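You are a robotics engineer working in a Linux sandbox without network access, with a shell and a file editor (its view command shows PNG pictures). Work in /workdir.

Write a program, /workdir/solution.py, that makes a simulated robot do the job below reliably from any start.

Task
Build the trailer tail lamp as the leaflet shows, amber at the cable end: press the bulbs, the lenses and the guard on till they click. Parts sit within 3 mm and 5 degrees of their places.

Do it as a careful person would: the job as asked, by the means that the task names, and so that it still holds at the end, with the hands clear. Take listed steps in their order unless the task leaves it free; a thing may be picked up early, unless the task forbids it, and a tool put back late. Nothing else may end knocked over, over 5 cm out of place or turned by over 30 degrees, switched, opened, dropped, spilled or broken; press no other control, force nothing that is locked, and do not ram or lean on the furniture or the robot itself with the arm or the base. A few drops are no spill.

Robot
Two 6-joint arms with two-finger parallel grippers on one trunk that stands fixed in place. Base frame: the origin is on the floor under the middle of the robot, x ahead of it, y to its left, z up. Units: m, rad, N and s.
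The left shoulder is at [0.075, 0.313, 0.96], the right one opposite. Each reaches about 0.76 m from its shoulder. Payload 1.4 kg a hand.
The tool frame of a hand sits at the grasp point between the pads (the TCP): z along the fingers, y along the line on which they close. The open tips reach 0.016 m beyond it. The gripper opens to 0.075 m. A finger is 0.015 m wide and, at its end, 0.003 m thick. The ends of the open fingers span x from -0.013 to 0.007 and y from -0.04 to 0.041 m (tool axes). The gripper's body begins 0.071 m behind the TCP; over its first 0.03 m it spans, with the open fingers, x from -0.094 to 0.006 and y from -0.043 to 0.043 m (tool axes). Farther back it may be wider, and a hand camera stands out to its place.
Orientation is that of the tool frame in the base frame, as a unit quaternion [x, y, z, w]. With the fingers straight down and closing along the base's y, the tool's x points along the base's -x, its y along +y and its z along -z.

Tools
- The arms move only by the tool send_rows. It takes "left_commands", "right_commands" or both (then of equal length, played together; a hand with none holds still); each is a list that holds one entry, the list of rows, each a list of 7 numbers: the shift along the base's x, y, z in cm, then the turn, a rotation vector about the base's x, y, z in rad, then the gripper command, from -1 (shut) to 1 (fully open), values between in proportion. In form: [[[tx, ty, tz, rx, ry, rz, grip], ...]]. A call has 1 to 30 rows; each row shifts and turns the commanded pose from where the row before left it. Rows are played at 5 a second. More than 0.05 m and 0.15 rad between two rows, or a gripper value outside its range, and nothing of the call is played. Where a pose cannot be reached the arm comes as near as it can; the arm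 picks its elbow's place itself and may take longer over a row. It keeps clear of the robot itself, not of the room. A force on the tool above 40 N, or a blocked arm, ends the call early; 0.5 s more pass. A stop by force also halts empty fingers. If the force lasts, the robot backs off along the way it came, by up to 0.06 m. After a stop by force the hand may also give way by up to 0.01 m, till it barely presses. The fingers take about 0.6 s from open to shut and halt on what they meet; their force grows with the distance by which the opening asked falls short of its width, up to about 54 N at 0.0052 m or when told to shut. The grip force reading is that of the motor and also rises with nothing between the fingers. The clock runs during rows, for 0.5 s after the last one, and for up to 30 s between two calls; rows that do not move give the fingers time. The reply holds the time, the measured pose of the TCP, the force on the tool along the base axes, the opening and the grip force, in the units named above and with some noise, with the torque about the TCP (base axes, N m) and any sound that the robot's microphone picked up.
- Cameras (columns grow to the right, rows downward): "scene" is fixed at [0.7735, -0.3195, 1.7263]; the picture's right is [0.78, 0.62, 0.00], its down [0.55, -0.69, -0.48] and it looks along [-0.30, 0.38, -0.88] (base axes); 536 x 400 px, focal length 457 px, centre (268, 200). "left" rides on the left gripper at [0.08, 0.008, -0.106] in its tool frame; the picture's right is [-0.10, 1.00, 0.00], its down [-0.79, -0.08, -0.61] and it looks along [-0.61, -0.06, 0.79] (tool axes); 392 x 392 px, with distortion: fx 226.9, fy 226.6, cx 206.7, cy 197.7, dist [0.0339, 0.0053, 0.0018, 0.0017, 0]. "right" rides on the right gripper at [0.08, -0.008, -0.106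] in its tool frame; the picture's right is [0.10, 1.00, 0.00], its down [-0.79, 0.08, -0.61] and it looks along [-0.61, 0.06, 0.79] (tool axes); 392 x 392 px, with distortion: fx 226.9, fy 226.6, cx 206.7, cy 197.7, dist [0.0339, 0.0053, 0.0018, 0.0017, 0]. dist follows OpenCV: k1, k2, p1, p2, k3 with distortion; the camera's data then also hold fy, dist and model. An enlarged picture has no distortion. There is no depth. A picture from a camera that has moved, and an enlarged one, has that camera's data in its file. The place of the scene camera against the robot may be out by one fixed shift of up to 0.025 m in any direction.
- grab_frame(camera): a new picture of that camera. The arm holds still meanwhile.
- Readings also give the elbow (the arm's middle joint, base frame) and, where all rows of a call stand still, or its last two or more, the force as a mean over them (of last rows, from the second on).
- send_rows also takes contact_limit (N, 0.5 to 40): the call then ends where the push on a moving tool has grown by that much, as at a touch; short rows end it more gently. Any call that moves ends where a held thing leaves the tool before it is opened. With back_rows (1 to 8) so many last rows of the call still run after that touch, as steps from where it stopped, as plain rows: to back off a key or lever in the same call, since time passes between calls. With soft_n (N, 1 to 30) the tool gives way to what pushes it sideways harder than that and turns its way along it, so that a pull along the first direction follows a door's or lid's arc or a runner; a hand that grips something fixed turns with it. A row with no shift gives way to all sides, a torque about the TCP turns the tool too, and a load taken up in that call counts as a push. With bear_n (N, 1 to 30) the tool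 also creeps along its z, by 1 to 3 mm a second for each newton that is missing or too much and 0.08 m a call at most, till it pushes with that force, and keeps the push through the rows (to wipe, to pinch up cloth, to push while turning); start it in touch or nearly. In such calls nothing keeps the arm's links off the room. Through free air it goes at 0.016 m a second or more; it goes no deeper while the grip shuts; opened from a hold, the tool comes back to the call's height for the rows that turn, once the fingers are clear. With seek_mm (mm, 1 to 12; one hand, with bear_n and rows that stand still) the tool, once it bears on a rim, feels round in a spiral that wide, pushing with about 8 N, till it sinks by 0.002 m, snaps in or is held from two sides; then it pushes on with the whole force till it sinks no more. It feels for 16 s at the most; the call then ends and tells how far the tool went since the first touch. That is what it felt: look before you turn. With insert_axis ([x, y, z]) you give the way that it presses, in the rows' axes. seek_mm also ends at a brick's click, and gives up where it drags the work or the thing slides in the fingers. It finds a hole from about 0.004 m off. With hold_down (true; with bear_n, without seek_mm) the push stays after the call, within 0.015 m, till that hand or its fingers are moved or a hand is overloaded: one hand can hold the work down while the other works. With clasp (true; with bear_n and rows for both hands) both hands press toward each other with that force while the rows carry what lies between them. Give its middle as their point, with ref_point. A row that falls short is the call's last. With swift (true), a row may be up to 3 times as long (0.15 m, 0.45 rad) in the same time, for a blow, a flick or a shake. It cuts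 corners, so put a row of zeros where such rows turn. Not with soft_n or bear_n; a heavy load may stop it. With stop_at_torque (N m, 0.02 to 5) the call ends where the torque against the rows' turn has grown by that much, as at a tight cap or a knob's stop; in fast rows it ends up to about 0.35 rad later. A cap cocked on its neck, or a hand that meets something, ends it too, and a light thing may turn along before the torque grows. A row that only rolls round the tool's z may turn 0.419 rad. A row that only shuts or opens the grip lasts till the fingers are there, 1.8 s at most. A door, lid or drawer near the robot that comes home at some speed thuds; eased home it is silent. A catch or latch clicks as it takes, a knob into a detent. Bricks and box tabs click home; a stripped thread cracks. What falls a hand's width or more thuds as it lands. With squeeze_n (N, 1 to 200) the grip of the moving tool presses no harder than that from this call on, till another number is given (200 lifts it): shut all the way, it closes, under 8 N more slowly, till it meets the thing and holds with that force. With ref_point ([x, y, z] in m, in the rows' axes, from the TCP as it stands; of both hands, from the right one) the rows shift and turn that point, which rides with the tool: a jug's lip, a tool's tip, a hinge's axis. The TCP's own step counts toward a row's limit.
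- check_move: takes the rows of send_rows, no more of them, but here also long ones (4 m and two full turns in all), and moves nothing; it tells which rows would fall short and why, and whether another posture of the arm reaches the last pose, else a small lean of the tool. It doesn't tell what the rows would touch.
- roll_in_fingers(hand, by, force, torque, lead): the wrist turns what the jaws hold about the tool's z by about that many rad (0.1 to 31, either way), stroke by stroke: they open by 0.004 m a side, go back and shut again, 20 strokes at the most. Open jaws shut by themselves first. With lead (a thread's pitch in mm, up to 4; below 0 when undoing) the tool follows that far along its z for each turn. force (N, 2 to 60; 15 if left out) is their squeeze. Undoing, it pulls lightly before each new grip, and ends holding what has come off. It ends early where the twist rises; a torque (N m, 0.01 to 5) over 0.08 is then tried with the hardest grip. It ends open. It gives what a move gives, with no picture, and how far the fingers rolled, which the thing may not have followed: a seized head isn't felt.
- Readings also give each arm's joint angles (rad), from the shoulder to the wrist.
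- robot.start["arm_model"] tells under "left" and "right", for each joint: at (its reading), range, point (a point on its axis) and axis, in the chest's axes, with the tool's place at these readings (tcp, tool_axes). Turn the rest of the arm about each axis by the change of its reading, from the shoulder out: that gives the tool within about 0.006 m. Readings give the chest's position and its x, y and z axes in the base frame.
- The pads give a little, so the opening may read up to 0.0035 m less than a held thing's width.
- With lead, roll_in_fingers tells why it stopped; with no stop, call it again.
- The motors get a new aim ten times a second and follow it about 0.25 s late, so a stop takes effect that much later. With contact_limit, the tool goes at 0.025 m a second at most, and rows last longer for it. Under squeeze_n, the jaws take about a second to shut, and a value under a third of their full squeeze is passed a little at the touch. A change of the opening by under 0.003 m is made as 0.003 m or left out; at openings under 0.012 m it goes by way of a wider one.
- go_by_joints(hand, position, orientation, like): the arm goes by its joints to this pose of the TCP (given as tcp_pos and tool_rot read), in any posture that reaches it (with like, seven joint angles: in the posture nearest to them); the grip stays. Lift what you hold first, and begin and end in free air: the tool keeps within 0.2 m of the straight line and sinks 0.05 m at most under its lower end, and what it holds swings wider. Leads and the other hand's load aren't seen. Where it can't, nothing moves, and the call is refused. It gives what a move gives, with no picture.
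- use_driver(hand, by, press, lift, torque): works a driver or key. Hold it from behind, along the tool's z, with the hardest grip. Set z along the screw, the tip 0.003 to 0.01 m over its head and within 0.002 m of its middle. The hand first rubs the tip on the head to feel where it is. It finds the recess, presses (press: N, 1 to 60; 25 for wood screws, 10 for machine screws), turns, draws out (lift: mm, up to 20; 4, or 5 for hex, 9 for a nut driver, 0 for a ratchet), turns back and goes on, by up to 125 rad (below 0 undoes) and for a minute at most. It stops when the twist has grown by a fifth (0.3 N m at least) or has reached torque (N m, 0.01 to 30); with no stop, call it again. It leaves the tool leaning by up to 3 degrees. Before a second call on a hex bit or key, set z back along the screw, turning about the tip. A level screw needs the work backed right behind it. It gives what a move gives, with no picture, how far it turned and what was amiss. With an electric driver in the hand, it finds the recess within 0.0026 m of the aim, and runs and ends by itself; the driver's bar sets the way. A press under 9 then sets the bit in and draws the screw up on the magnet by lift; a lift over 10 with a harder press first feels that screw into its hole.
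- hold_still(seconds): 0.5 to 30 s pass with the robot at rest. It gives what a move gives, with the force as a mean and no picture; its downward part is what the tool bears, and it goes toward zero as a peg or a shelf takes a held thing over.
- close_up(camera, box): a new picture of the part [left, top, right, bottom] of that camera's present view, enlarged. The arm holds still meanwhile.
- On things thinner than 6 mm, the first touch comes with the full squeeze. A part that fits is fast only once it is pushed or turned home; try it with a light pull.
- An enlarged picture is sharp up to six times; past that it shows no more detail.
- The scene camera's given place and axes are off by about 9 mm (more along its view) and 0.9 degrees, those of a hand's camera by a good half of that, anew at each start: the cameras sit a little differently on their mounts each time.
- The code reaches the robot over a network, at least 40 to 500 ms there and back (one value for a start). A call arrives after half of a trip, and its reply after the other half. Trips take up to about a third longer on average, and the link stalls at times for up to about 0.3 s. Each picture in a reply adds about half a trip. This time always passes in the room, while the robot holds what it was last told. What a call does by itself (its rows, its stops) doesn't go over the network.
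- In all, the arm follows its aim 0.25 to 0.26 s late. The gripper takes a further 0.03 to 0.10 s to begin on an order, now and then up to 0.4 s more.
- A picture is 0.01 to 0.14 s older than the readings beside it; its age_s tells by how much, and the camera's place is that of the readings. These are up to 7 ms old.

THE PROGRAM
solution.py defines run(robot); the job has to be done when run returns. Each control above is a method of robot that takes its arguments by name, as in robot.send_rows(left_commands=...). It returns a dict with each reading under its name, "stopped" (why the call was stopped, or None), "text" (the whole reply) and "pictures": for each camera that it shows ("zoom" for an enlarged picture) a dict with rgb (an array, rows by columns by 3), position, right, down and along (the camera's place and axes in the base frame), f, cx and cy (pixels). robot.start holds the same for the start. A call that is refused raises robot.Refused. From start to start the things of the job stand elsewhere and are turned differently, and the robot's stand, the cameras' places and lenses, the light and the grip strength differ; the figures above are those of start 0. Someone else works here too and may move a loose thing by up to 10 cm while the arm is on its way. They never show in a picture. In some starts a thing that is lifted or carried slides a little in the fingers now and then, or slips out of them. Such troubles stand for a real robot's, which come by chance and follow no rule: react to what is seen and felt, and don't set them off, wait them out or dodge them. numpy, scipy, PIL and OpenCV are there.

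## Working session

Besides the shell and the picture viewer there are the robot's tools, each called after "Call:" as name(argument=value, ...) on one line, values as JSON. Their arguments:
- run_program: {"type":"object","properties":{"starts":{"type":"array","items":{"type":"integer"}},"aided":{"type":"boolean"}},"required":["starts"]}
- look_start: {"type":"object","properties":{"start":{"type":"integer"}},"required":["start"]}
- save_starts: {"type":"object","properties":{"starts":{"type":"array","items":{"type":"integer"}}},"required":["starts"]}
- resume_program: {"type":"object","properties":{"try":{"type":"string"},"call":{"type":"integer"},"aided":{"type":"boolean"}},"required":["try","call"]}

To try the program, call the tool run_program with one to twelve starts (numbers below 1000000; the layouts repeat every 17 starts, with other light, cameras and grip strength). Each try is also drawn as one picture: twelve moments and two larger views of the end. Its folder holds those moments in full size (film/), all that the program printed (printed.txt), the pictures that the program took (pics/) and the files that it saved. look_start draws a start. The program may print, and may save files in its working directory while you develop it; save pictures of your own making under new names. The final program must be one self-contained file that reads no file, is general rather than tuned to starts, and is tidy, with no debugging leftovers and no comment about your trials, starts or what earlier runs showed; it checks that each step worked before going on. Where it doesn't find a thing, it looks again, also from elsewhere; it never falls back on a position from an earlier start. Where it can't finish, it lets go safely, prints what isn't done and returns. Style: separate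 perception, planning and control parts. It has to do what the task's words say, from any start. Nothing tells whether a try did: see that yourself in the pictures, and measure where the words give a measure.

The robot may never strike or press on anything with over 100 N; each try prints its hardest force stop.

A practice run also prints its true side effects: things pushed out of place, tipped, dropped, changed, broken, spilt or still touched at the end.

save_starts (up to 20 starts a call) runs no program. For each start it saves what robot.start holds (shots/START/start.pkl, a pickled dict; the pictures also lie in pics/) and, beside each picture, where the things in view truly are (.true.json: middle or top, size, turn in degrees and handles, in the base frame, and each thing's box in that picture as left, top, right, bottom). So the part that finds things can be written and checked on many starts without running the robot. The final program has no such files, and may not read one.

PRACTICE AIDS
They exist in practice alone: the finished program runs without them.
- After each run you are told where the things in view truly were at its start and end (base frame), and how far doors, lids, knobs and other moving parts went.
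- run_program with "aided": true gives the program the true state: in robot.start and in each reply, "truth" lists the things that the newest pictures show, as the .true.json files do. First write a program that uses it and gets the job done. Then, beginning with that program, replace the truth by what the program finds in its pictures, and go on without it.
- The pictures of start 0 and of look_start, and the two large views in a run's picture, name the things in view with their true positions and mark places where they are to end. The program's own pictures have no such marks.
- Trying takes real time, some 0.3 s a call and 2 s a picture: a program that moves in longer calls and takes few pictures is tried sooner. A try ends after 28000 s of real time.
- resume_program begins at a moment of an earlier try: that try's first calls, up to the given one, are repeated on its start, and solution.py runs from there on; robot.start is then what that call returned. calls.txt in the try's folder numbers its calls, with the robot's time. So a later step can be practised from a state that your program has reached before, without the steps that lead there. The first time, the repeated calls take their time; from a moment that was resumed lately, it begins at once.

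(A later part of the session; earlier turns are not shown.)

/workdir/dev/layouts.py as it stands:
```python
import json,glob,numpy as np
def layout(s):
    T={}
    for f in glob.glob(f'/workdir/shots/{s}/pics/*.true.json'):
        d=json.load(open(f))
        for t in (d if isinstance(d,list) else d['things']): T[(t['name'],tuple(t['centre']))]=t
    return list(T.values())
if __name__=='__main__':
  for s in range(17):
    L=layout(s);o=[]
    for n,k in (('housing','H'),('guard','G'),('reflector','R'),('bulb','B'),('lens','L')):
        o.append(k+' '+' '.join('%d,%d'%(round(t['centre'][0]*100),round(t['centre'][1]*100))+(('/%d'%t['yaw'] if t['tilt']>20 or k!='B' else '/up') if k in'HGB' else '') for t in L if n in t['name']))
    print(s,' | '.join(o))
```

```bash
cd /workdir; cat src/p3d_bench.py src/p4a_room.py
```

```text
# ======================================================================================================
# Perception, 3: finding the things on the bench
# ======================================================================================================

# How many there are of each kind and colour; each kind is sought before those that it may hide.
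STOCK = {(LEAFLET, ""): 1, (GUARD, ""): 1, (LENS, "amber"): 1, (LENS, "red"): 2, (LENS, "clear"): 1,
         (REFLECTOR, ""): 4, (BLOCK, ""): 1, (BULB, "amber"): 1, (BULB, "clear"): 3}


@dataclass(eq=False)
class Thing:
    shape: Shape
    pose: np.ndarray
    colour: str = ""
    quality: float = 0.0    # of the best fit so far
    detail: float = 0.0     # pixels per metre in the picture that gave its pose

    @property
    def middle(self):
        return apply(self.pose, self.shape.middle)

    @property
    def solids(self):
        return [solid.placed(self.pose) for solid in self.shape.solids]


def paint_at(view, points):
    """The median logarithms of red, green and blue at these points."""
    pixels = np.clip(np.round(view.project(points)).astype(int), 0, view.size - 1)
    return np.median(np.log(view.rgb[pixels[:, 1], pixels[:, 0]] + 20.0), axis=0)


def colour_of(view, shape, m):
    if shape not in (LENS, BULB):
        return ""
    red, green, blue = paint_at(view, apply(m, shape.middle + 0.55 * shape.RADIUS * CORNERS))
    return "clear" if red - blue < 0.9 else "red" if green - blue < 0.35 * (red - blue) else "amber"


def find_housing(view, centre, radius):
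    """The housing's best fit within radius of centre. Its blue cable tells which way round it lies."""
    fits = []
    for guess in match_plan(view, HOUSING.plans[0], centre, radius, HOUSING.yaws, 5):
        for rest in HOUSING.rests:
            fit = best_fit(view, HOUSING, guess @ rest @ pose(rot_z(np.linspace(-0.06, 0.06, 5))), 0.015,
                           [0.03, 0.03, 0.02, 0.04, 0.04, 0.1])
            cable = apply(fit.pose, HOUSING.CABLE)
            red, _, blue = paint_at(view, cable)
            fit.quality += 0.3 * (blue - red > 0.3 and view.shows(cable).all())
            fits.append(fit)
    return max((fit for fit in fits if fit.quality > HOUSING.least_quality), key=lambda fit: fit.quality, default=None)


def at_rest(shape, m):
    """The nearest pose in which a shape can lie still on the bench."""
    rest = min(shape.rests + shape.falls, key=lambda rest: abs(rest[2, 2] - m[2, 2]))
    axis = unit(m[:3, 2] * (1, 1, 0)) * np.hypot(*rest[:2, 2]) + UP * rest[2, 2]
    return pose(turn_between(m[:3, 2], axis) @ m[:3, :3], (*m[:2, 3], BENCH_Z + rest[2, 3]))


class Bench:
    """What is known of the things on the bench."""

    def __init__(self):
        self.housing = None
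        self.loose = []     # also the leaflet and the block
        self.fitted = []    # parts on the housing, each with its pose in the housing's frame
        self.ground = []    # points at which things have been seen to lie

    def stock(self, shape, colour=None):
        return [thing for thing in self.loose if thing.shape is shape and colour in (None, thing.colour)]

    def wanted(self, shape, colour):
        return STOCK.get((shape, colour), 0) - sum((p.shape, p.colour) == (shape, colour) for p, _ in self.fitted)

    def missing(self):
        return [kind for kind in STOCK if len(self.stock(*kind)) < self.wanted(*kind)]

    def things(self, but=()):
        return [thing for thing in [self.housing, *self.loose, *(part for part, _ in self.fitted)] if thing not in but]

    def solids(self, but=()):
        return [solid for thing in self.things(but) for solid in thing.solids]

    def move_housing(self, m):
        self.housing = Thing(HOUSING, at_rest(HOUSING, m))
        for part, seat in self.fitted:
            part.pose = self.housing.pose @ seat

    def search(self, view, centre, radius, robot_solids, fallen=False):
        """Takes in what a view shows, within radius of centre, of the kinds that are missing."""
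        for shape in dict.fromkeys(shape for shape, _ in self.missing()):
            if shape is BULB and not self.stock(BLOCK):
                continue
            solids = robot_solids + self.solids(but=self.stock(shape))
            for plan in shape.plans:
                for guess in match_plan(view, plan, centre, radius, shape.yaws, shape.guesses, solids):
                    self.try_guess(view, shape, self.rests_at(view, shape, guess, plan.height, fallen), solids)

    def rests_at(self, view, shape, guess, height, fallen):
        """The poses in which a shape may lie where its plan was matched."""
        poses = guess @ np.array(shape.rests + shape.falls * fallen)
        if len(shape.yaws) > 1:
            return poses
        middles = apply(poses, shape.middle)
        pixel = view.project(guess[:3, 3] + UP * height)
        poses = shifted(poses, np.array([view.at_height(pixel, z) for z in middles[:, 2]]) - middles)
        if shape is BULB:
            x, y, _ = apply(inverse(self.stock(BLOCK)[0].pose), poses[0, :3, 3])
            return poses[:1] if np.hypot(np.subtract(Block.HOLES, x), y).min() < 0.009 else poses[1:]
        return poses

    def try_guess(self, view, shape, starts, solids):
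        fit = best_fit(view, shape, starts, 0.012, [0.02, 0.02, shape.height_doubt, 0.02, 0.02, 0.3], solids)
        found = Thing(shape, at_rest(shape, fit.pose), colour_of(view, shape, fit.pose), fit.quality)
        found.detail = view.scale(found.middle) * unit(view.eye - found.middle)[2]
        if fit.quality < shape.least_quality:
            return
        sight = unit(found.middle - view.eye)
        for known in self.stock(shape):
            if np.linalg.norm(np.cross(known.middle - found.middle, sight)) < 0.7 * shape.size:
                if found.detail * found.quality ** 2 > known.detail * known.quality ** 2:
                    self.loose[self.loose.index(known)] = found
                return
        self.loose.append(found)
        self.ground.append(found.pose[:2, 3])
        rivals = self.stock(shape, found.colour)
        if len(rivals) > self.wanted(shape, found.colour):
            self.loose.remove(min(rivals, key=lambda thing: thing.quality))


# ======================================================================================================
# Planning, 1: room for the hand
# ======================================================================================================

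TALLEST_PART = 0.062
RISE = 0.055    # the hand comes and goes straight up and down by this much, and looks from there


class Relief:
    """The height of whatever stands on the bench, on a grid."""
    STEP, CORNER, CELLS = 0.002, np.array([0.0, -1.0]), np.array([550, 1000])

    def __init__(self, solids, floor=0.0):
        self.maps = {0: np.full(self.CELLS[::-1], BENCH_Z + floor, np.float32)}
        for solid in solids:
            cells = self.cells(solid.points)
            low, high = cells.min(0), cells.max(0) + 1
            covered = cv2.fillConvexPoly(np.zeros((high - low)[::-1], np.uint8), cv2.convexHull(cells - low), 1)
            rows, columns = np.nonzero(covered)
            places = (np.c_[columns, rows] + low) * self.STEP + self.CORNER
            roof = solid.planes[solid.planes[:, 2] > 0.05]
            top = (-(places @ roof[:, :2].T + roof[:, 3]) / roof[:, 2]).min(1)
            np.maximum.at(self.maps[0], (rows + low[1], columns + low[0]), top)

    def cells(self, points):
        return np.clip((points[..., :2] - self.CORNER) / self.STEP + 0.5, 0, self.CELLS - 1).astype(np.int32)

    def headroom(self, points, margin):
        """How far the lowest of each set of points is above all that stands within margin of it."""
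        steps = round(margin / self.STEP)
        if steps not in self.maps:
            square = cv2.dilate(self.maps[0], np.ones((3, 3), np.uint8), iterations=(steps + 1) // 2)
            self.maps[steps] = cv2.dilate(square, cv2.getStructuringElement(cv2.MORPH_CROSS, (3, 3)), iterations=steps // 2)
        cells = self.cells(points)
        return (points[..., 2] - self.maps[steps][cells[..., 1], cells[..., 0]]).min(-1)


def finger_points(width, depths):
    """Points on the edges of both fingers, in the tool frame, for each of a stack of openings."""
    z, back, thick = FINGER[::-1].T
    half = np.asarray(width)[..., None, None] / 2
    edges = np.array([(x, side * y, depth, side) for depth in depths for side in (-1, 1)
                      for x in np.linspace(np.interp(depth, z, back), FINGER_FRONT, 3)
                      for y in (-0.005 if depth > 0 else 0, np.interp(depth, z, thick))])
    return edges[:, :3] + half * edges[:, 3:] * (0, 1, 0)


def finger_ends(tcp, width):
    return apply(tcp, finger_points(width, (0.016, 0.008, 0, -0.01, -0.02, -0.03)))


BODY_POINTS = np.array([*itertools.product(np.linspace(-0.098, 0.007, 5), np.linspace(-0.047, 0.047, 4), [-0.064]),
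                        *PALM.points, (0.03, 0, -0.116), (0.055, 0, -0.116),
                        *((x, y, z) for x, z in ((0.091, -0.1), (0.107, -0.12), (0.087, -0.135)) for y in (-0.021, 0, 0.021))])


def hand_body(tcp, width):
    return np.concatenate([apply(tcp, BODY_POINTS), apply(tcp, finger_points(width, (-0.041, -0.054)))], -2)


def arm_headroom(relief, model, q, margin):
    """The headroom of the forearm and of the wrist's motors, taken as balls."""
    joints, axes, _ = skeleton(model.side, q + model.offsets(q))
    balls = np.stack([joints[..., 2:4, :].mean(-2), joints[..., 3, :], joints[..., 4, :],
                      joints[..., 4, :] - 0.07 * axes[..., 4, :]], -2)
    return relief.headroom(apply(model.foot, balls), 0.044 + margin) - 0.048


def trunk_room(model, q, width):
    """How much more than needed the hand is off the robot's trunk: as the robot reckons it, and truly."""
    rooms = []
    for tcp, needed in ((forward(model.side, q), 0.026), (forward(model.side, q + model.offsets(q)), 0.01)):
        points = np.concatenate([hand_body(tcp, width), apply(tcp, finger_points(width, (0.016, -0.01)))], -2)
        rooms += [solid.distance(points).min(-1) - needed for solid in TRUNK]
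    return np.min(rooms, axis=0)


def lifted(model, tcp, height):
    """The pose this high on the way up from a working pose. Close to the trunk, that way bends away from it."""
    slant = np.interp((inverse(model.foot) @ tcp)[..., 0, 3], (0.205, 0.23), (0.8, 0))
    return shifted(tcp, np.multiply.outer(height, UP) + np.multiply.outer(slant * np.maximum(0, height - 0.012), (1, 0, 0)))


def working_cost(relief, model, tcp, width):
    """How awkward each of a stack of working poses is; infinite if the hand does not fit or reach."""
    midway = lifted(model, tcp, 0.025)
    q, raised = model.joints(tcp), model.joints(lifted(model, tcp, RISE))
    room = np.minimum(joint_room(q), joint_room(raised) + 0.02)
    swerve = np.abs((midway - tcp)[:, 0, 3] * tcp[:, 0, 1])
    cost = np.where((room > 0.04) & (swerve < 0.006), 2 * np.maximum(0, 1 - room / 0.35) ** 2 + 200 * swerve, np.inf)
    left = np.nonzero(cost < np.inf)[0]
    ends, body = finger_ends(tcp[left], width[left]), hand_body(tcp[left], width[left])
    tightness, clear = np.full(len(left), np.inf), np.arange(len(left))
    for margin, price in ((0.002, 2.5), (0.004, 1.0), (0.006, 0.4), (0.01, 0.0)):
        clear = clear[(relief.headroom(ends[clear], margin) > 0.002) & (relief.headroom(body[clear], 2 * margin) > 1.5 * margin)]
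        tightness[clear] = price
    cost[left] += tightness
    left = left[tightness < np.inf]
    room = np.min([*(trunk_room(model, each, width[left]) for each in (q[left], model.joints(midway[left]), raised[left])),
                   arm_headroom(relief, model, q[left], 0.012) - 0.005], axis=0)
    fits = (room > 0) & (relief.headroom(finger_ends(midway[left], width[left]), 0.002) > 0.002)
    cost[left] += np.where(fits, np.maximum(0, 1 - room / 0.015), np.inf)
    return cost


def travel_room(relief, model, q, width, load, margin=0.02):
    """The headroom at each of a stack of postures; load: the points of what is held, in the tool frame."""
    tcp = model.tcp(q)
    points = np.concatenate([hand_body(tcp, width), apply(tcp, np.r_[finger_points(width, (0.016, -0.01)), load])], -2)
    return np.minimum(relief.headroom(points, margin), arm_headroom(relief, model, q, margin))


def joint_distance(a, b):
    return np.abs((a - b) * (1.6, 1.4, 1.2, 1, 1, 0.8)).max(-1)


def ladder(model, q, width):
    """Postures that lead away from q: straight up as far as that goes, then drawn in. Also how many are straight."""
    raised = model.joints(lifted(model, model.tcp(q), np.arange(0.02, 0.15, 0.02)))
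    fine = (joint_room(raised) > 0.015) & (trunk_room(model, np.nan_to_num(raised), width) > 0)
    rungs = np.r_[[q], raised[np.cumprod(fine) > 0]]
    drawn_in = np.r_[q[0], PARKED[model.side][1:]]
    return np.r_[rungs, np.linspace(rungs[-1], drawn_in, 4)[1:]], len(rungs)


def route(relief, model, start, goal, width, load):
    """Joint waypoints from start to goal that keep well above the relief; None if there are none."""
    def price(a, b):
        q = np.moveaxis(np.linspace(*np.broadcast_arrays(a, b), 20), 0, -2)
        height, trunk = travel_room(relief, model, q, width, load).min(-1), trunk_room(model, q, width).min(-1)
        return joint_distance(a, b) + 150 * np.maximum(0, 0.025 - height) + 600 * np.maximum(0, -trunk)

    ladders = []
    for end in (start, goal):
        rungs, straight = ladder(model, end, width)
        steps = np.r_[joint_distance(rungs[:straight - 1], rungs[1:straight]), price(rungs[straight - 1:-1], rungs[straight:])]
        ladders.append((rungs, np.r_[0, np.cumsum(steps)]))
    (up, up_price), (down, down_price) = ladders
    total = up_price[:, None] + price(up[:, None], down[None]) + down_price
    i, j = np.unravel_index(total.argmin(), total.shape)
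    return [*up[1:i + 1], *down[j::-1]] if total[i, j] < 25 else None


def viewpoints(relief, model, point, distances):
    """Postures from which the hand's camera has a point in the free part of its picture, and their cameras' places."""
    rots = hand_rot(circle(24)[:, None], np.linspace(-0.4, 0.8, 7)).reshape(-1, 3, 3)
    eyes = point - np.multiply.outer(distances, turned(rots @ model.mount[:3, :3], unit(np.array([0, -0.3, 1]))))
    q = model.joints(pose(rots, eyes - turned(rots, model.mount[:3, 3]))).reshape(-1, 6)
    q, eyes = q[joint_room(q) > 0.1], eyes.reshape(-1, 3)[joint_room(q) > 0.1]
    clear = (travel_room(relief, model, q, FULL_OPENING, NO_LOAD, 0.04) > 0.04) & (trunk_room(model, q, FULL_OPENING) > 0.015)
    return q[clear], eyes[clear]
```

```bash
cd /workdir; cat src/p4b_planner.py src/p5a_arm.py
```

```text
# ======================================================================================================
# Planning, 2: how each part is held, and how it gets to its seat
# ======================================================================================================

@dataclass(frozen=True, eq=False)
class Hold:
    tcp: np.ndarray     # in the part's frame
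    width: float        # of the part between the pads
    opening: float      # of the jaws, as they come and go
    cost: float = 0.0


def hold(span, height, tilt, along, depth, cost=0.0, lean=np.eye(3)):
    """The hold in which the part's axis, at this height, lies at (along, 0, depth) in the tool frame."""
    tcp = pose(lean @ hand_rot(0, np.radians(tilt)), UP * height) @ pose(at=(-along, 0, -depth))
    return Hold(tcp, *span, cost + min(0.6, 0.2 * ((tilt - 15) / 30) ** 2))


def tip_middle(tilt):
    """Where across the pads to take a thing, so that a leaning hand's lower corner does not reach far below it."""
    return np.interp(tilt, (-30, 0, 30), (-0.007, -0.002, 0.002))


def presses(top, lean=np.eye(3)):
    return [hold((0, 0), top, tilt, 0.005 if tilt < 10 else 0.0065, 0.016, 0.015 * tilt, lean) for tilt in (8, 18, 30, 42)]


def clears_cap(bulb_hold):
    """Whether the open fingers pass by a bulb's cap."""
    cap = np.concatenate([ring(Bulb.CAP[1][0], z, 16)[:, :3] for z in np.linspace(Bulb.CAP[1][1], Bulb.NECK, 8)])
    x, y, z = apply(inverse(bulb_hold.tcp), cap).T
    beside = (z < FINGER[0, 0]) & (x < FINGER_FRONT) & (x > np.interp(-z, -FINGER[:, 0], FINGER[:, 1]))
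    return (np.abs(y[beside]) < bulb_hold.opening / 2 - 0.001).all()


def bulb_holds():
    """Holds on the globe. The steep ones take a lying bulb at one lean of the hand and stand it up at the other."""
    return [hold((0.024, 0.034), 0, tilt, -0.004 if tilt > 0 else 0, 0.011, 0.03 * abs(skew), rot_x(np.radians(skew)))
            for tilt in (-35, -31, -27, -12, 0, 15, 30, 45, 50, 55, 62) for skew in (-22, -11, 0, 11, 22)]


def lying_bulb_holds():
    """Holds for a bulb that lies in a tight place: askew, at the pads' edge, with little slack, or from end to end."""
    for tilt, along in itertools.product((-30, -20, -10, 5, 25, 45), (-0.008, -0.003, 0.003)):
        sine, cosine = np.sin(np.radians(tilt)), np.cos(np.radians(tilt))
        depth = FINGER[0, 0] - (0.0085 - max((FINGER_FRONT - along) * sine, (FINGER[0, 1] - along) * sine)) / cosine
        cost = 0.5 * (along != -0.003)
        for azimuth in np.radians((0, 180)) if depth < 0.0135 else ():
            for skew, (opening, narrow) in itertools.product((0, -12, 12, -24, 24, -34, 34, -43, 43), ((0.034, 0), (0.03, 0.8))):
                lean = rot_y(Bulb.LEAN) @ rot_z(azimuth + np.radians(skew))
                yield hold((0.024, opening), 0, tilt, along, depth, cost + narrow + 0.03 * abs(skew), lean)
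            yield hold((0.04, 0.048), -0.008, tilt, along, depth - 0.002, 1.5 + 2 * cost, rot_y(Bulb.LEAN) @ rot_z(azimuth) @ ACROSS)


ACROSS = rot_z(np.pi / 2)
TILTS = (-35, -28, -20, -10, 0, 12, 22, 32, 42, 50, 56)
SIDEWAYS = (-150, -135, -120, -90, -65, 65, 90, 120, 135, 150, 180)
# The guard is taken by its middle crossbar, with the fingers midway between its rails.
GUARD_HOLDS = ((-10, -0.0066, 0.0105), (0, -0.006, 0.0095), (10, -0.004, 0.011), (20, -0.0024, 0.012),
               (30, -0.001, 0.012), (40, 0.001, 0.0115), (50, 0.0033, 0.01), (58, 0.0045, 0.0078))
# A lens at the end of the arm's reach is taken by the very tips, short of its middle.
FAR_LENS_HOLDS = ((0.036, 59, -0.004, 0.008, 0.5), (0.041, 61, -0.005, 0.01, 1), (0.0475, 64, -0.0065, 0.013, 2),
                  (0.0475, 64, -0.008, 0.0165, 3), (0.0475, 64, -0.0095, 0.02, 4), (0.0475, 64, -0.011, 0.023, 5))


@dataclass(frozen=True, eq=False)
class Method:
    """How a kind of part is fitted. Heights are those of its origin in the housing's frame."""
    seat: float
    release: float      # where it is let go
    entry: float        # where it is lined up, just clear of its seat's rim
    squeeze: float
    holds: list
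    spare_holds: list   # only good for laying it down elsewhere
    presses: list       # the shut fingers on its top
    turns: np.ndarray   # about its own axis, that make no difference


METHODS = {
    REFLECTOR: Method(0.018, 0.029, 0.039, 20, [hold((0.046, 0.059), 0.017, tilt, tip_middle(tilt), 0.01) for tilt in TILTS],
                      [hold((0.046, 0.059), 0.011, tilt, -0.002, 0.01) for tilt in SIDEWAYS], [], circle(72)),
    BULB: Method(0.046, 0.054, 0.065, 15, list(filter(clears_cap, bulb_holds())),
                 list(filter(clears_cap, lying_bulb_holds())), presses(Bulb.RADIUS), circle(72)),
    LENS: Method(0.022, 0.025, 0.045, 25, [hold((0.056, 0.07), 0.026, tilt, tip_middle(tilt) / 2, 0.007) for tilt in TILTS],
                 [hold((0.056, 0.07), 0.02, tilt, -0.002, 0.007) for tilt in SIDEWAYS]
                 + [hold((0.054, 0.07), *far) for far in FAR_LENS_HOLDS], presses(Lens.HEIGHT), circle(72)),
    GUARD: Method(0.018, 0.02, 0.038, 40, [hold((0.006, 0.024), 0.057, *place, lean=ACROSS) for place in GUARD_HOLDS],
                  [], presses(Guard.HEIGHT, ACROSS), circle(2))}


@dataclass
class Move:
    """A way for one arm to meet a part: the part's pose, turned about its own axis to suit, and the hold."""
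    cost: float
    side: str
    part: np.ndarray
    hold: Hold

    @property
    def tcp(self):
        return self.part @ self.hold.tcp


class Planner:
    RELAY = 2.5     # the cost of setting a part down and taking it anew

    def __init__(self, bench, models):
        self.bench, self.models = bench, models
        self.failures = []      # hand poses that did not work

    def relief(self, but=(), floor=0.0):
        solids = self.bench.solids(but)
        if not self.bench.stock(LEAFLET):
            solids += self.behind_housing()
        return Relief(solids, floor)

    def behind_housing(self):
        """The room in which the leaflet may stand, for as long as it has not been seen."""
        housing = self.bench.housing.pose
        back = housing @ pose(rot_z(0 if housing[:2, 1] @ housing[:2, 3] > 0 else np.pi))
        return [LEAFLET.solids[0].placed(back @ pose(at=(x, 0.15, 0))) for x in (-0.2, 0.2)]

    def options(self, side, relief, method, holds, poses):
        """For each pose of a part (all lying alike) and each hold: the least cost, and the part's pose turned to suit."""
        turns = pose(rot_z(method.turns))
        grips = turns @ np.array([each.tcp for each in holds])[:, None]
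        widths = np.array([each.opening for each in holds])
        first = poses[0] @ grips
        lowest = apply(first, finger_points(widths[:, None], (0.016,)))[..., 2].min(-1)
        h, t = np.nonzero((lowest > BENCH_Z + 0.002) & (first[..., 2, 2] < -0.3) & (np.abs(first[..., 2, 1]) < 0.45))
        table = np.full((len(poses), *grips.shape[:2]), np.inf)
        for row, m in zip(table, poses):
            tcp = m @ grips[h, t]
            row[h, t] = working_cost(relief, self.models[side], tcp, widths[h]) + 2 * np.abs(tcp[:, 2, 1])
            for failed_side, failed in self.failures:
                distance, angle = gap(tcp, failed)
                row[h, t] += (failed_side == side) * (distance < 0.04) * np.maximum(0, 1.2 - 2 * angle)
        unready = 0.0 if self.models[side].sightings else 0.6
        return table.min(2) + unready, poses[:, None] @ turns[table.argmin(2)]

    def transfers(self, relief, method, poses, seat):
        """For each arm, pose of the part and hold: the cost of taking it and putting it straight on its seat."""
        costs = {}
        for side in SIDES:
            put = self.options(side, relief, method, method.holds, seat[None])[0][0]
            useful = np.nonzero(put < np.inf)[0]
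            costs[side] = np.full((len(poses), len(put)), np.inf)
            if len(useful):
                holds = [method.holds[k] for k in useful]
                costs[side][:, useful] = (self.options(side, relief, method, holds, poses)[0]
                                          + put[useful] + [each.cost for each in holds])
        return costs

    def free_spots(self, relief, count=14):
        """Free places among the things, spread evenly, from the one nearest to the housing on."""
        centre = self.bench.housing.pose[:3, 3]
        hull = ConvexHull([centre[:2], *self.bench.ground], qhull_options="QJ").equations
        points = centre + np.array([*itertools.product(*[np.arange(-0.45, 0.45, 0.02)] * 2, [0.0])])
        points = points[((points[:, :2] @ hull[:, :2].T + hull[:, 2]).max(1) < -0.01)
                        & (relief.headroom(points[:, None], 0.06) > -0.001)]
        away = np.linalg.norm(points - centre, axis=1)
        spots = []
        while len(points) and len(spots) < count:
            spots.append(points[away.argmin()])
            apart = np.linalg.norm(points - spots[-1], axis=1) > 0.08
            points, away = points[apart], away[apart]
        return spots

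    def relays(self, relief, part, seat):
        """Ways to lay a part down, as stacks of poses that lie alike, each with the cost of going on to its seat."""
        method, spots = METHODS[part.shape], self.free_spots(relief)
        if part.shape is BULB:
            ways = [BULB.rests[1::2]]
        else:
            ways = [part.shape.rests] + ([part.shape.falls[1::3]] if part.pose[2, 2] < -0.5 else [])
        for rests in ways if spots else []:
            poses = (pose(at=spots)[:, None] @ np.array(rests)).reshape(-1, 4, 4)
            onward = np.min([costs.min(1) for costs in self.transfers(relief, method, poses, seat).values()], axis=0)
            onward += self.RELAY + 2 * gap(poses, seat)[0]
            if (onward < np.inf).any():
                yield poses[onward < np.inf], onward[onward < np.inf]

    def fetch(self, parts, seat):
        """The part that is easiest to bring to a seat, and the move that takes it; None if there is none."""
        method, choices = METHODS[parts[0].shape], []
        reliefs = [self.relief(but=[part]) for part in parts]
        for part, relief in zip(parts, reliefs):
            for side, costs in self.transfers(relief, method, part.pose[None], seat).items():
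                choices.append((costs.min(), part, relief, side, method.holds[costs.argmin()]))
        if min(choice[0] for choice in choices) > self.RELAY + 2:
            relays = list(self.relays(self.relief(), parts[0], seat))
            for (part, relief), side in itertools.product(zip(parts, reliefs), SIDES):
                holds = method.holds + method.spare_holds
                take = self.options(side, relief, method, holds, part.pose[None])[0][0] + [each.cost for each in holds]
                easiest = [k for k in np.argsort(take)[:8] if take[k] < np.inf]
                holds = [holds[k] for k in easiest]
                for poses, onward in relays if holds else []:
                    costs = (self.options(side, relief, method, holds, poses)[0] + onward[:, None]).min(0) + take[easiest]
                    choices.append((costs.min(), part, relief, side, holds[costs.argmin()]))
        cost, part, relief, side, chosen = min(choices, key=lambda choice: choice[0])
        if cost == np.inf:
            return None
        turned_part = self.options(side, relief, method, [chosen], part.pose[None])[1][0, 0]
        return part, Move(cost, side, turned_part, chosen)

    def put(self, side, part, held, seat):
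        """The move that puts a held part on its seat."""
        method = METHODS[part.shape]
        costs, poses = self.options(side, self.relief(), method, [held], seat[None])
        return Move(costs[0, 0], side, poses[0, 0], held)

    def lay_down(self, side, part, held, seat):
        """The move that lays a held part where it is best taken anew; None if there is none."""
        method, relief, moves = METHODS[part.shape], self.relief(), []
        for poses, onward in self.relays(relief, part, seat):
            costs, turned_poses = self.options(side, relief, method, [held], poses)
            costs = costs[:, 0] + onward
            moves.append(Move(costs.min(), side, turned_poses[costs.argmin(), 0], held))
        return min((move for move in moves if move.cost < np.inf), key=lambda move: move.cost, default=None)

    def press(self, part):
        """The move that sets shut fingers on a part's top; None if there is none."""
        method, relief, moves = METHODS[part.shape], self.relief(but=[part]), []
        for side in SIDES:
            costs, poses = self.options(side, relief, method, method.presses, part.pose[None])
            moves += [Move(cost + each.cost, side, m, each) for cost, m, each in zip(costs[0], poses[0], method.presses)]
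        return min((move for move in moves if move.cost < np.inf), key=lambda move: move.cost, default=None)

    def viewpoint(self, point, sides, used=()):
        """The arm and the posture that see a point best, unlike the camera places already used; None if there is none."""
        relief, choices = self.relief(floor=TALLEST_PART), []
        for side in sides:
            for q, eye in zip(*viewpoints(relief, self.models[side], point, np.array([0.3, 0.36, 0.44]))):
                cost = np.linalg.norm(eye - point) ** 2 / (eye - point)[2] + 0.3 * max(0, 0.3 - joint_room(q))
                cost += 0.3 * sum(np.linalg.norm(eye - other) < 0.1 for other in used)
                choices.append((cost + (0 if self.models[side].sightings else 0.15), side, q))
        return min(choices, key=lambda choice: choice[0])[1:] if choices else None

    def sighting_postures(self, side, start, count):
        """Postures, as unlike as can be, from which the housing is seen; in the order of a short tour from start."""
        relief, model = self.relief(floor=TALLEST_PART), self.models[side]
        points = apply(self.bench.housing.pose, [(x, 0, 0.03) for x in (-0.07, 0, 0.07)])
        pool = np.concatenate([viewpoints(relief, model, point, np.array([0.2, 0.24, 0.28]))[0] for point in points])
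        chosen = [start]
        for _ in range(min(count, len(pool))):
            apart = np.linalg.norm((pool[:, None] - chosen) * (1.5, 1.2, 1, 1, 1, 0.7), axis=2).min(1)
            chosen.append(pool[apart.argmax()])
        tour = [chosen.pop(0)]
        while chosen:
            tour.append(chosen.pop(np.linalg.norm(np.array(chosen) - tour[-1], axis=1).argmin()))
        return tour[1:]

# ======================================================================================================
# Control, 1: one arm
# ======================================================================================================

FULL_OPENING = 0.075


class Setback(Exception):
    """A step did not work; it may be tried again."""


class Arm:
    """Moves one arm to true poses, closing the loop on its readings, and takes its pictures."""

    def __init__(self, robot, side):
        self.robot, self.side = robot, side
        self.play, self.q, self.grip, self.sounds = np.zeros(6), None, 1.0, ""
        self.read(robot.start)
        self.command = forward(side, self.q)
        self.model = ArmModel(side, inverse(self.command) @ given_pose(robot.start["pictures"][side]))

    def read(self, reply):
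        """Takes in a reply's readings; the joint angles are refined by the finer reading of the TCP."""
        azimuth, shoulder, _, elbow, pitch, yaw, roll = reply[self.side + "_joint angles"]
        mirror = -1 if self.side == "left" else 1
        q = np.array([mirror * azimuth, shoulder, elbow, pitch, -mirror * (np.pi / 2 - yaw), mirror * roll])
        points, axes, tcp = skeleton(self.side, q)
        jacobian = np.r_[np.cross(axes, tcp[:3, 3] - points).T / 0.0001, axes.T / 0.0008, np.eye(6) / 0.0007]
        turn = Rotation.from_quat(reply[self.side + "_tool_rot"]).as_matrix() @ tcp[:3, :3].T
        error = np.r_[(reply[self.side + "_tcp_pos"] - tcp[:3, 3]) / 0.0001, rot_log(turn) / 0.0008, np.zeros(6)]
        q += np.linalg.lstsq(jacobian, error, rcond=None)[0]
        if self.q is not None:
            self.take_up_play(q - self.q)
        self.q = q
        self.width = reply[self.side + "_width"]
        self.force = np.array(reply.get(self.side + "_mean force", reply[self.side + "_contact_force"]))
        self.sounds += " ".join(row for row in reply["text"].splitlines() if "click" in row or "thud" in row)

    def take_up_play(self, change):
        self.play = np.clip(self.play - change, -BACKLASH, BACKLASH)

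    @property
    def tcp(self):
        return self.model.tcp(self.q + self.play)

    def send(self, poses, **options):
        """Plays commanded poses (in the frame of the readings), one row each. False if it was stopped."""
        rows, last = [], self.command
        for m in poses:
            shift, turn = m[:3, 3] - last[:3, 3], rot_log(m[:3, :3] @ last[:3, :3].T)
            parts = int(max(np.linalg.norm(shift) / 0.045, np.linalg.norm(turn) / 0.14)) + 1
            for k in range(parts):
                row = [float(v) for v in (*shift * 100 / parts, *turn / parts, self.grip)]
                rows.append((row, blend(last, m, (k + 1) / parts)))
            last = m
        for first in range(0, len(rows), 30):
            batch = rows[first:first + 30]
            reply = self.robot.send_rows(**{self.side + "_commands": [[row for row, _ in batch]]}, **options)
            self.read(reply)
            if reply["stopped"] or "out of reach" in reply["text"]:
                self.command = forward(self.side, self.q)
                return False
            self.command = batch[-1][1]
        return True

    def follow(self, waypoints, speed=1.0):
        """Goes through joint waypoints, easing in and out."""
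        corners = np.array([self.q, *waypoints])
        lengths = np.r_[0, np.cumsum(np.abs(np.diff(corners, axis=0) * (1.6, 1.4, 1.2, 1, 1, 0.8)).max(1) + 1e-6)]
        count = int(lengths[-1] / (0.1 * speed)) + 2
        t = np.arange(1, count + 1) / count
        marks = lengths[-1] * (0.5 * t + 0.25 * (1 - np.cos(np.pi * t)))
        path = np.array([np.interp(marks, lengths, joint) for joint in corners.T]).T
        if not self.send([forward(self.side, q) for q in path]):
            raise Setback(f"the {self.side} arm was stopped on its way")

    def jaws(self, width, squeeze=200):
        self.grip = float(np.clip(2 * width / FULL_OPENING - 1, -1, 1))
        self.send([self.command], squeeze_n=squeeze)

    def view(self, centre=None, radius=None):
        """A picture from the hand's camera; an enlarged one if a centre and a radius (m) are given."""
        blinds = [s.placed(inverse(self.model.mount)) for s in hand_solids(self.width, 0.002)]
        if centre is None:
            picture = self.robot.grab_frame(camera=self.side)["pictures"][self.side]
        else:
            whole = View(self.robot.start["pictures"][self.side], self.model, self.q + self.play)
            box = zoom_box(whole, centre, radius)
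            picture = self.robot.close_up(camera=self.side, box=box)["pictures"]["zoom"]
        q = self.q
        return View(picture, self.model, q + self.play, blinds)


def zoom_box(whole, centre, radius):
    """The part of a whole picture that holds a ball about centre."""
    half = np.clip(radius * whole.scale(centre), whole.size[1] / 12, whole.size[1] / 2) * whole.size / whole.size[1]
    middle = np.clip(whole.project(centre), half, whole.size - half)
    return [int(round(v)) for v in (*middle - half, *middle + half)]
```

```bash
cd /workdir; cat dev/lib.py dev/xp.py dev/t23.py dev/t24.py dev/t22.py; python3 dev/layouts.py | head -120
```

```text
import glob,pickle,sys,os,time
for _f in sorted(glob.glob('/workdir/src/p*.py')): exec(compile(open(_f).read(),_f,'exec'))
np.set_printoptions(precision=4,suppress=True,linewidth=170)
def thing(truth,name): return [t for t in truth if name in t['name']]
def true_housing(truth):
    h=thing(truth,'housing')[0];return on_bench(*h['centre'][:2],np.radians(h['yaw']))@pose(at=[.02,0,0])
def draw(view,shape,m,k=2,col=(0,255,0),im=None,solids=()):
    if im is None: im=cv2.resize((255*(view.rgb[...,::-1]/255.)**.8).astype(np.uint8),None,fx=k,fy=k,interpolation=cv2.INTER_CUBIC)
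    if shape is not None:
        for u in outline_in(view,shape,m,solids)[1]: cv2.circle(im,tuple(np.round(((u+.5)*k-.5)*16).astype(int)),14,col,-1,cv2.LINE_AA,4)
    return im
sys.path.insert(0,'/workdir')
from mont import mont
def load(run): return pickle.load(open(f'/workdir/runs/{run}/log.pkl','rb'))
def view_of(e):
    if e['cam']=='scene': return View(e['pic'])
    M=ArmModel(e['cam'],e['mount']);M.adopt(e['x'])
    return View(e['pic'],M,e['q'],[s.placed(inverse(M.mount)) for s in hand_solids(e['width'],.002)])
def nearest(truth,name,p): return min(thing(truth,name),key=lambda t:np.linalg.norm(np.array(t['centre'])-p))
def lying_bulb(c,az,tilt=np.radians(79)):
    "globe centre pose for a bulb with middle c whose cap points to az"
    R=rot_z(az)@rot_y(-tilt);return pose(R,np.array(c)+R[:,2]*.008)
def top_view(v,m,xs,ys,z,k=2000,gam=.7):
    X,Y=np.meshgrid(np.arange(*xs,1/k),np.arange(*ys,1/k));px=v.project(apply(m,np.stack([X,Y,z+0*X],-1))).astype(np.float32)
    im=cv2.remap(v.rgb[...,::-1].copy(),px[...,0],px[...,1],cv2.INTER_CUBIC);im=(255*(im/255.)**gam).astype(np.uint8)
    for x in np.arange(np.ceil(xs[0]*50),xs[1]*50)/50:
        for y in np.arange(np.ceil(ys[0]*50),ys[1]*50)/50: cv2.circle(im,(int((x-xs[0])*k),int((y-ys[0])*k)),1,(0,255,0) if abs(x)>1e-6 and abs(y)>1e-6 else (0,0,255),-1)
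    return im
def survey_data(s):
    f=glob.glob(f'/workdir/runs/01[56]_start{s}/log.pkl')[0];d=pickle.load(open(f,'rb'))
    from layouts import layout
    d['layout']=layout(s%17);return d
from lib import *
class Spy:
    """wraps robot: keeps truth, last picture and text"""
    def __init__(s,r): s.r=r;s.start=r.start;s.Refused=r.Refused;s.truth=r.start.get('truth');s.n=0;s.last=None
    def __getattr__(s,name):
        f=getattr(s.r,name)
        def call(**kw):
            r=f(**kw);s.n+=1
            if 'truth' in r: s.truth=r['truth']
            if r.get('pictures'): s.pic=list(r['pictures'].values())[0]
            s.last=r
            odd=[l[:200] for l in r['text'].splitlines() if not l.startswith(('left_','right_','chest','time_s','truth','right joints allow','left joints allow')) and l.strip()]
            if odd and name not in('grab_frame','close_up'): print('      TEXT',s.n,odd[:5],[k for k in r if not k.startswith(('left_','right_','chest')) and k not in('time_s','text','stopped','pictures','truth')])
            return r
        return call
def mm(v): return np.round(np.asarray(v)*1000,1)
class Lab:
    def __init__(s,robot):
        s.r=Spy(robot);s.arms={k:Arm(s.r,k) for k in SIDES};s.log=[];s.H=true_housing(s.r.truth);s.lag={k:np.zeros(6) for k in SIDES};s.t0=list(s.r.truth)
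        s.scene=View(robot.start['pictures']['scene'])
    def snap(s,a,tag,c=None,rad=None):
        v=a.view(c,rad);s.log.append(dict(cam=a.side,tag=tag,pic=s.r.pic,q=v.q,width=a.width,x=a.model.x.copy(),mount=a.model.given_mount,truth=s.r.truth,H=s.H,call=s.r.n));return v
    def peek(s,tag,c,rad=.07):
        s.r.close_up(camera='scene',box=zoom_box(s.scene,np.array(c),rad));s.log.append(dict(cam='scene',tag=tag,pic=s.r.pic,truth=s.r.truth,call=s.r.n))
    def save(s): pickle.dump(s.log,open('log.pkl','wb'))
    def near(s,name,p):
        L=thing(s.r.truth,name)
        return min(L,key=lambda t:np.linalg.norm(np.array(t['centre'])-p)) if L else None
    def out(s,a,p): return heading(np.array(p)-ARM_FOOT[a.side])
    def go(s,a,m,speed=1.):
        q=a.model.joints(m);assert joint_room(q)>0,(q,m);a.follow([q],speed)
    def line(s,a,m,step=.01,**kw):
        t=a.tcp;n=int(np.linalg.norm(t[:3,3]-m[:3,3])/step)+1
        return a.send([forward(a.side,a.model.joints(blend(t,m,(k+1)/n))+s.lag[a.side]) for k in range(n)],**kw)
    def arrive(s,a,m,rise=.018,tol=.0005,tries=6,way=UP,relax=0):
        q0=a.model.joints(m);o=[]
        for it in range(tries):
            B=forward(a.side,q0+s.lag[a.side]);a.send([shifted(B,way*h) for h in (rise,*np.linspace(rise,0,6))])
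            e=a.tcp[:3,3]-m[:3,3];o.append(str(mm(e)))
            if np.hypot(*e[:2])<tol and abs(e[2])<3*tol: break
            s.lag[a.side]=s.lag[a.side]-(a.q+a.play-q0)*(1 if it==0 else .6)
        print('   arrive',*o)
        if relax: a.send([shifted(a.command,UP*relax)]);print('   relaxed',mm(a.tcp[:3,3]-m[:3,3]))
    def sight(s,a,tag='cal',first=False):
        v=s.snap(a,tag);S=Housing();H=s.H
        m=max((slide_outline(v,S,H@pose(rot_z(y)),.03) for y in ((0,.04,-.04,.08,-.08) if len(a.model.sightings)<2 else (0,))),key=lambda x:x[1])[0]
        F=fit_outline([v],S,m,[.02]*3+[.08]*3,(.004,.003,.002,.001,.001));tcp=a.tcp[:3,3]
        print('   sight %.2f %d'%(F.support,F.count),mm(apply(F.pose@inverse(H),tcp)-tcp),end='')
        if F.support>.5: a.model.learn(v.q,H,v.from_world@F.pose,F.covariance)
    def calibrate(s,a,n=10):
        rng=np.random.default_rng(0);k=0
        s.go(a,shifted(a.tcp,UP*max(0,.97-a.tcp[2,3])))
        while k<n:
            P=apply(s.H,[rng.uniform(-.1,.1),0,.03]);R=hand_rot(s.out(a,P)+rng.uniform(-1.3,1.3),rng.uniform(-.3,.7))
            cam=pose(R)@a.model.mount;d=rng.uniform(.2,.26);ray=cam[:3,:3]@unit(np.array([0,-.3,1]))
            m=pose(R,P-ray*d-cam[:3,3]);q=a.model.joints(m)
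            if joint_room(q)<.1 or m[2,3]<.86 or (m@a.model.mount)[2,3]<.87 or (m@a.model.mount)[0,3]<.2 or m[0,3]>.52: continue
            a.follow([q]);s.sight(a);k+=1
        print('\n',mm(a.model.x))
    def show(s,a,note):
        r=s.r.last;print(note,'tcp',mm(a.tcp[:3,3]),'w',mm(a.width),'F',a.force,'g',r.get(a.side+'_grip_force'),'stop',r.get('stopped'))
    def words(s): print('      TEXT',[l for l in s.r.last['text'].splitlines() if not l.startswith(('left_','right_','chest','time_s','truth'))][:6])
# offline planning on scene-mosaic worlds
from lib import *
def models():
    M={}
    for side in SIDES:
        s=1 if side=='left' else -1
        M[side]=ArmModel(side,given_pose(dict(right=[-.1*s,1,0],down=[-.79,-.08*s,-.61],along=[-.61,-.06*s,.79],position=[.08,.008*s,-.106])));M[side].sightings=[1]
    return M
def world(s):
    f=f'/tmp/world{s}.pkl';d=survey_data(s);H=true_housing(d['layout']);B=Bench();B.move_housing(H)
    if not os.path.exists(f):
        v=View(stitch(d['tiles']));F=find_housing(v,(.45,0),.55)
        if F: 
            v.locate(H@inverse(F.pose)@v.pose);B.search(v,H[:3,3],.62,[])
        pickle.dump([(t.shape.name,t.pose,t.colour) for t in B.loose],open(f,'wb'));B.loose=[]
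    seen=pickle.load(open(f,'rb'))
    for n,m,c in seen:
        if n in('leaflet','block','bulb'): B.loose.append(Thing(globals()[n.upper()],m,c)) if n!='bulb' or min(flat_distance(m[:3,3],t['centre']) for t in thing(d['layout'],n))<.02 else 0
    for t in d['layout']:
        for S in(GUARD,LENS,REFLECTOR):
            if S.name in t['name']: B.loose.append(Thing(S,on_bench(*t['centre'][:2],np.radians(t['yaw'])),''))
    if not B.stock(LEAFLET): B.loose.append(Thing(LEAFLET,H@pose(at=(0,.26,0))))
    B.ground=[t.pose[:2,3] for t in B.loose];return B
def desc(mv):
    z=mv.tcp[:3,2];x=mv.tcp[:3,0];return '%s%.1f(t%d)'%(mv.side[0],mv.cost,np.degrees(np.arcsin(-x[2])))
if __name__=='__main__':
  for s in map(int,sys.argv[1:]):
    B=world(s);P=Planner(B,models());o=[];t0=time.time()
    for S in(REFLECTOR,BULB,LENS,GUARD):
        M=METHODS[S];o.append('|'+S.name[0].upper())
        for x in Housing.WELLS if S is not GUARD else [0]:
            if not B.stock(S): break
            seat=B.housing.pose@pose(at=(x,0,M.release))
            for k in range(3):
                r=P.fetch(B.stock(S),seat)
                if r is None: o.append('NONE%s'%[np.round(t.pose[:2,3],2) for t in B.stock(S)]);B.loose=[t for t in B.loose if t.shape is not S];break
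                part,mv=r;B.loose.remove(part);put=P.put(mv.side,part,mv.hold,seat)
                if put.cost>mv.cost or mv.hold in M.spare_holds:
                    l=P.lay_down(mv.side,part,mv.hold,seat);part.pose=at_rest(S,l.part);B.loose.append(part);o.append(desc(mv)+'relay');continue
                part.pose=B.housing.pose@pose(at=(x,0,M.seat));B.fitted.append((part,pose(at=(x,0,M.seat))));o.append(desc(mv))
                if M.presses:
                    p=P.press(part)
                    if p is None or p.cost>1: o.append('press'+(desc(p) if p else 'NONE'))
                break
    print(s%17,*o,'%.0fs'%(time.time()-t0),flush=True)
from t23 import *
s=int(sys.argv[1]);B=world(s);P=Planner(B,models());p=np.array(list(map(float,sys.argv[2:4])))
part=min(B.loose,key=lambda t:flat_distance(t.pose[:3,3],p));M=METHODS[part.shape];R=P.relief([part]);print(part.shape.name,part.pose[:3,3],part.pose[:3,2])
if B.stock(BLOCK): print('in block',(inverse(B.stock(BLOCK)[0].pose)@part.pose)[:3,2:].T,'in housing',(inverse(B.housing.pose)@part.pose)[:3,2:].T)
HH=M.holds+M.spare_holds
for side in sys.argv[4:] or SIDES:
    m=P.models[side];T=(part.pose@pose(rot_z(M.turns))@np.array([h.tcp for h in HH])[:,None]).reshape(-1,4,4);w=np.repeat([h.opening for h in HH],len(M.turns));k=np.repeat(np.arange(len(HH)),len(M.turns))
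    q=m.joints(T);r=m.joints(lifted(m,T,RISE));md=m.joints(lifted(m,T,.025))
    C=dict(room=joint_room(q)-.04,rroom=joint_room(r)-.02,ends=R.headroom(finger_ends(T,w),.002)-.002,body=R.headroom(hand_body(T,w),.004)-.003,trunk=trunk_room(m,np.nan_to_num(q),w),mtrunk=trunk_room(m,np.nan_to_num(md),w),rtrunk=trunk_room(m,np.nan_to_num(r),w),arm=arm_headroom(R,m,np.nan_to_num(q),.012)-.005,swerve=.006-np.abs((lifted(m,T,.025)-T)[:,0,3]*T[:,0,1]))
    S=np.array([v*(.05 if 'room' in n else 1) for n,v in C.items()]).T;best=np.argsort(np.maximum(0,-S).sum(1)-.01*S.min(1))[:5]
    for b in best: print(side,k[b],'w%.0f tilt%.0f az%.0f'%(w[b]*1000,np.degrees(np.arcsin(-T[b,2,0])),np.degrees(heading(-T[b,:3,0]))),' '.join('%s %.1f'%(n,v[b]*1000) for n,v in C.items()))
from lib import *
def report(B,layout,to_true=np.eye(4)):
    o=[]
    for t in B.loose:
        n=t.shape.name;T=thing(layout,n);mid=apply(to_true@t.pose,{'bulb':(0,0,-.008),'guard':(0,0,.031)}.get(n,t.shape.middle))
        if n in('block','leaflet'): o.append('%s%.2f'%(n[:2],t.quality));continue
        e,nm=min([(np.linalg.norm(mid-x['centre']),x['name']) for x in T]);bad=e>.012 or (t.colour and t.colour.replace('clear','white' if n=='lens' else 'clear') not in nm)
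        o.append('%s%s%.2f/%d%s'%(n[0].upper(),t.colour[:1],t.quality,e*1000,'!!!' if bad else ''))
    return ' '.join(o)
if __name__=='__main__':
  out={}
  for s in map(int,sys.argv[1:]) if sys.argv[1:] else range(17,34):
    d=survey_data(s);v=View(stitch(d['tiles']));H=true_housing(d['layout']);t=time.time()
    F=find_housing(v,(.45,0),.55)
    if F is None: print(s,'no housing');continue
    v.locate(H@inverse(F.pose)@v.pose);B=Bench();B.move_housing(H);rej=[]
    def spy(view,f,fit):
        if .45<fit.quality<f.shape.least_quality: rej.append('%s%s%.2f'%(f.shape.name[:3],f.colour[:1],fit.quality)+('*' if any(np.linalg.norm(f.middle-x['centre'])<.015 for x in thing(d['layout'],f.shape.name)) else ''))
    B.spy=spy
    B.search(v,[LEAFLET,GUARD,LENS,REFLECTOR,BLOCK,BULB],H[:3,3],.62,[])
    print(s,'H%.2f'%F.quality,np.round(untwist(inverse(H)@F.pose)[5],2),report(B,d['layout']),'| miss',[a.name+c for a,c in B.missing()],'| rej',*rej,'%.0fs'%(time.time()-t))
0 H 45,15/-47 | G 54,21/143 | R 52,49 28,59 41,36 35,42 | B 36,3/163 27,19/-65 39,-2/-113 30,8/131 | L 64,-17 74,-7 65,-5 68,6
1 H 38,-26/-90 | G 50,-30/94 | R 61,-3 50,18 38,2 55,4 | B 22,-31/55 29,-16/-170 25,-44/-70 20,-22/89 | L 27,-53 39,-64 40,-54 53,-52
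2 H 46,3/-39 | G 55,10/-45 | R 50,25 27,23 40,34 20,41 | B 35,-14/-71 24,-3/-76 51,-18/163 40,-3/37 | L 66,-34 79,-14 64,-14 70,5
3 H 44,-33/-89 | G 54,-39/-88 | R 42,-6 64,-26 64,-5 59,-14 | B 28,-33/-18 30,-13/143 34,-52/-44 26,-26/89 | L 31,-58 62,-70 47,-60 61,-60
4 H 38,-28/-84 | G 52,-19/-80 | R 50,16 37,-6 47,4 56,8 | B 20,-31/155 24,-7/108 24,-43/-65 21,-26/114 | L 32,-56 49,-56 52,-40 62,-47
5 H 43,-26/-90 | G 58,-21/-112 | R 46,12 48,-1 57,6 30,-7 | B 36,-33/-26 36,-19/-16 32,-46/-63 26,-24/-143 | L 37,-63 51,-50 40,-51 63,-53
6 H 45,-28/-90 | G 58,-28/105 | R 54,6 38,11 46,8 29,-2 | B 32,-31/up 35,-24/-152 31,-46/174 32,-25/up | L 35,-61 57,-68 46,-62 59,-51
7 H 38,-26/-90 | G 52,-32/80 | R 19,-33 48,0 64,-3 58,-10 | B 26,-31/up 30,-21/-115 30,-41/-149 26,-25/up | L 28,-54 59,-64 49,-61 60,-52
8 H 38,24/-90 | G 49,27/90 | R 19,29 46,51 57,39 45,60 | B 26,19/up 30,31/-66 31,12/-8 26,25/up | L 44,-14 63,-18 48,5 60,-9
9 H 45,9/-94 | G 57,10/-82 | R 32,25 60,32 46,40 52,32 | B 26,1/-110 25,16/-169 33,-13/-126 26,-5/-132 | L 43,-27 57,-37 45,-18 61,-12
10 H 39,-24/-89 | G 50,-29/-87 | R 59,-30 28,-12 44,-1 56,4 | B 30,-30/-30 31,-19/135 32,-46/135 26,-25/up | L 38,-61 39,-71 48,-53 65,-48
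11 H 39,-29/-85 | G 55,-32/-104 | R 34,-6 52,10 34,5 55,-10 | B 22,-33/62 26,-20/up 27,-47/154 21,-28/-130 | L 32,-67 47,-65 26,-58 42,-56
12 H 39,9/-49 | G 49,14/-42 | R 28,50 41,34 61,16 34,40 | B 33,-3/up 19,15/-108 43,-12/-73 26,9/33 | L 65,-29 77,-20 51,-16 57,-7
13 H 50,-16/-92 | G 62,-12/-95 | R 69,8 51,22 52,7 61,16 | B 32,-21/-107 40,-3/100 41,-34/91 36,-15/up | L 39,-53 51,-56 49,-42 69,-44
14 H 46,10/-49 | G 56,18/-44 | R 44,45 31,29 40,36 23,34 | B 36,-7/122 22,13/-168 44,-7/up 28,-1/-113 | L 61,-17 74,-18 63,-8 72,3
15 H 41,7/144 | G 54,12/-48 | R 42,30 21,28 27,47 30,34 | B 35,-14/-101 18,7/146 56,-12/170 26,-5/-113 | L 64,-15 69,-25 53,-19 71,-10
16 H 39,7/-48 | G 49,12/-50 | R 20,9 49,25 21,35 27,29 | B 30,-8/-117 25,2/117 50,-14/-138 27,-4/-95 | L 64,-25 74,-21 59,-9 69,-4
```

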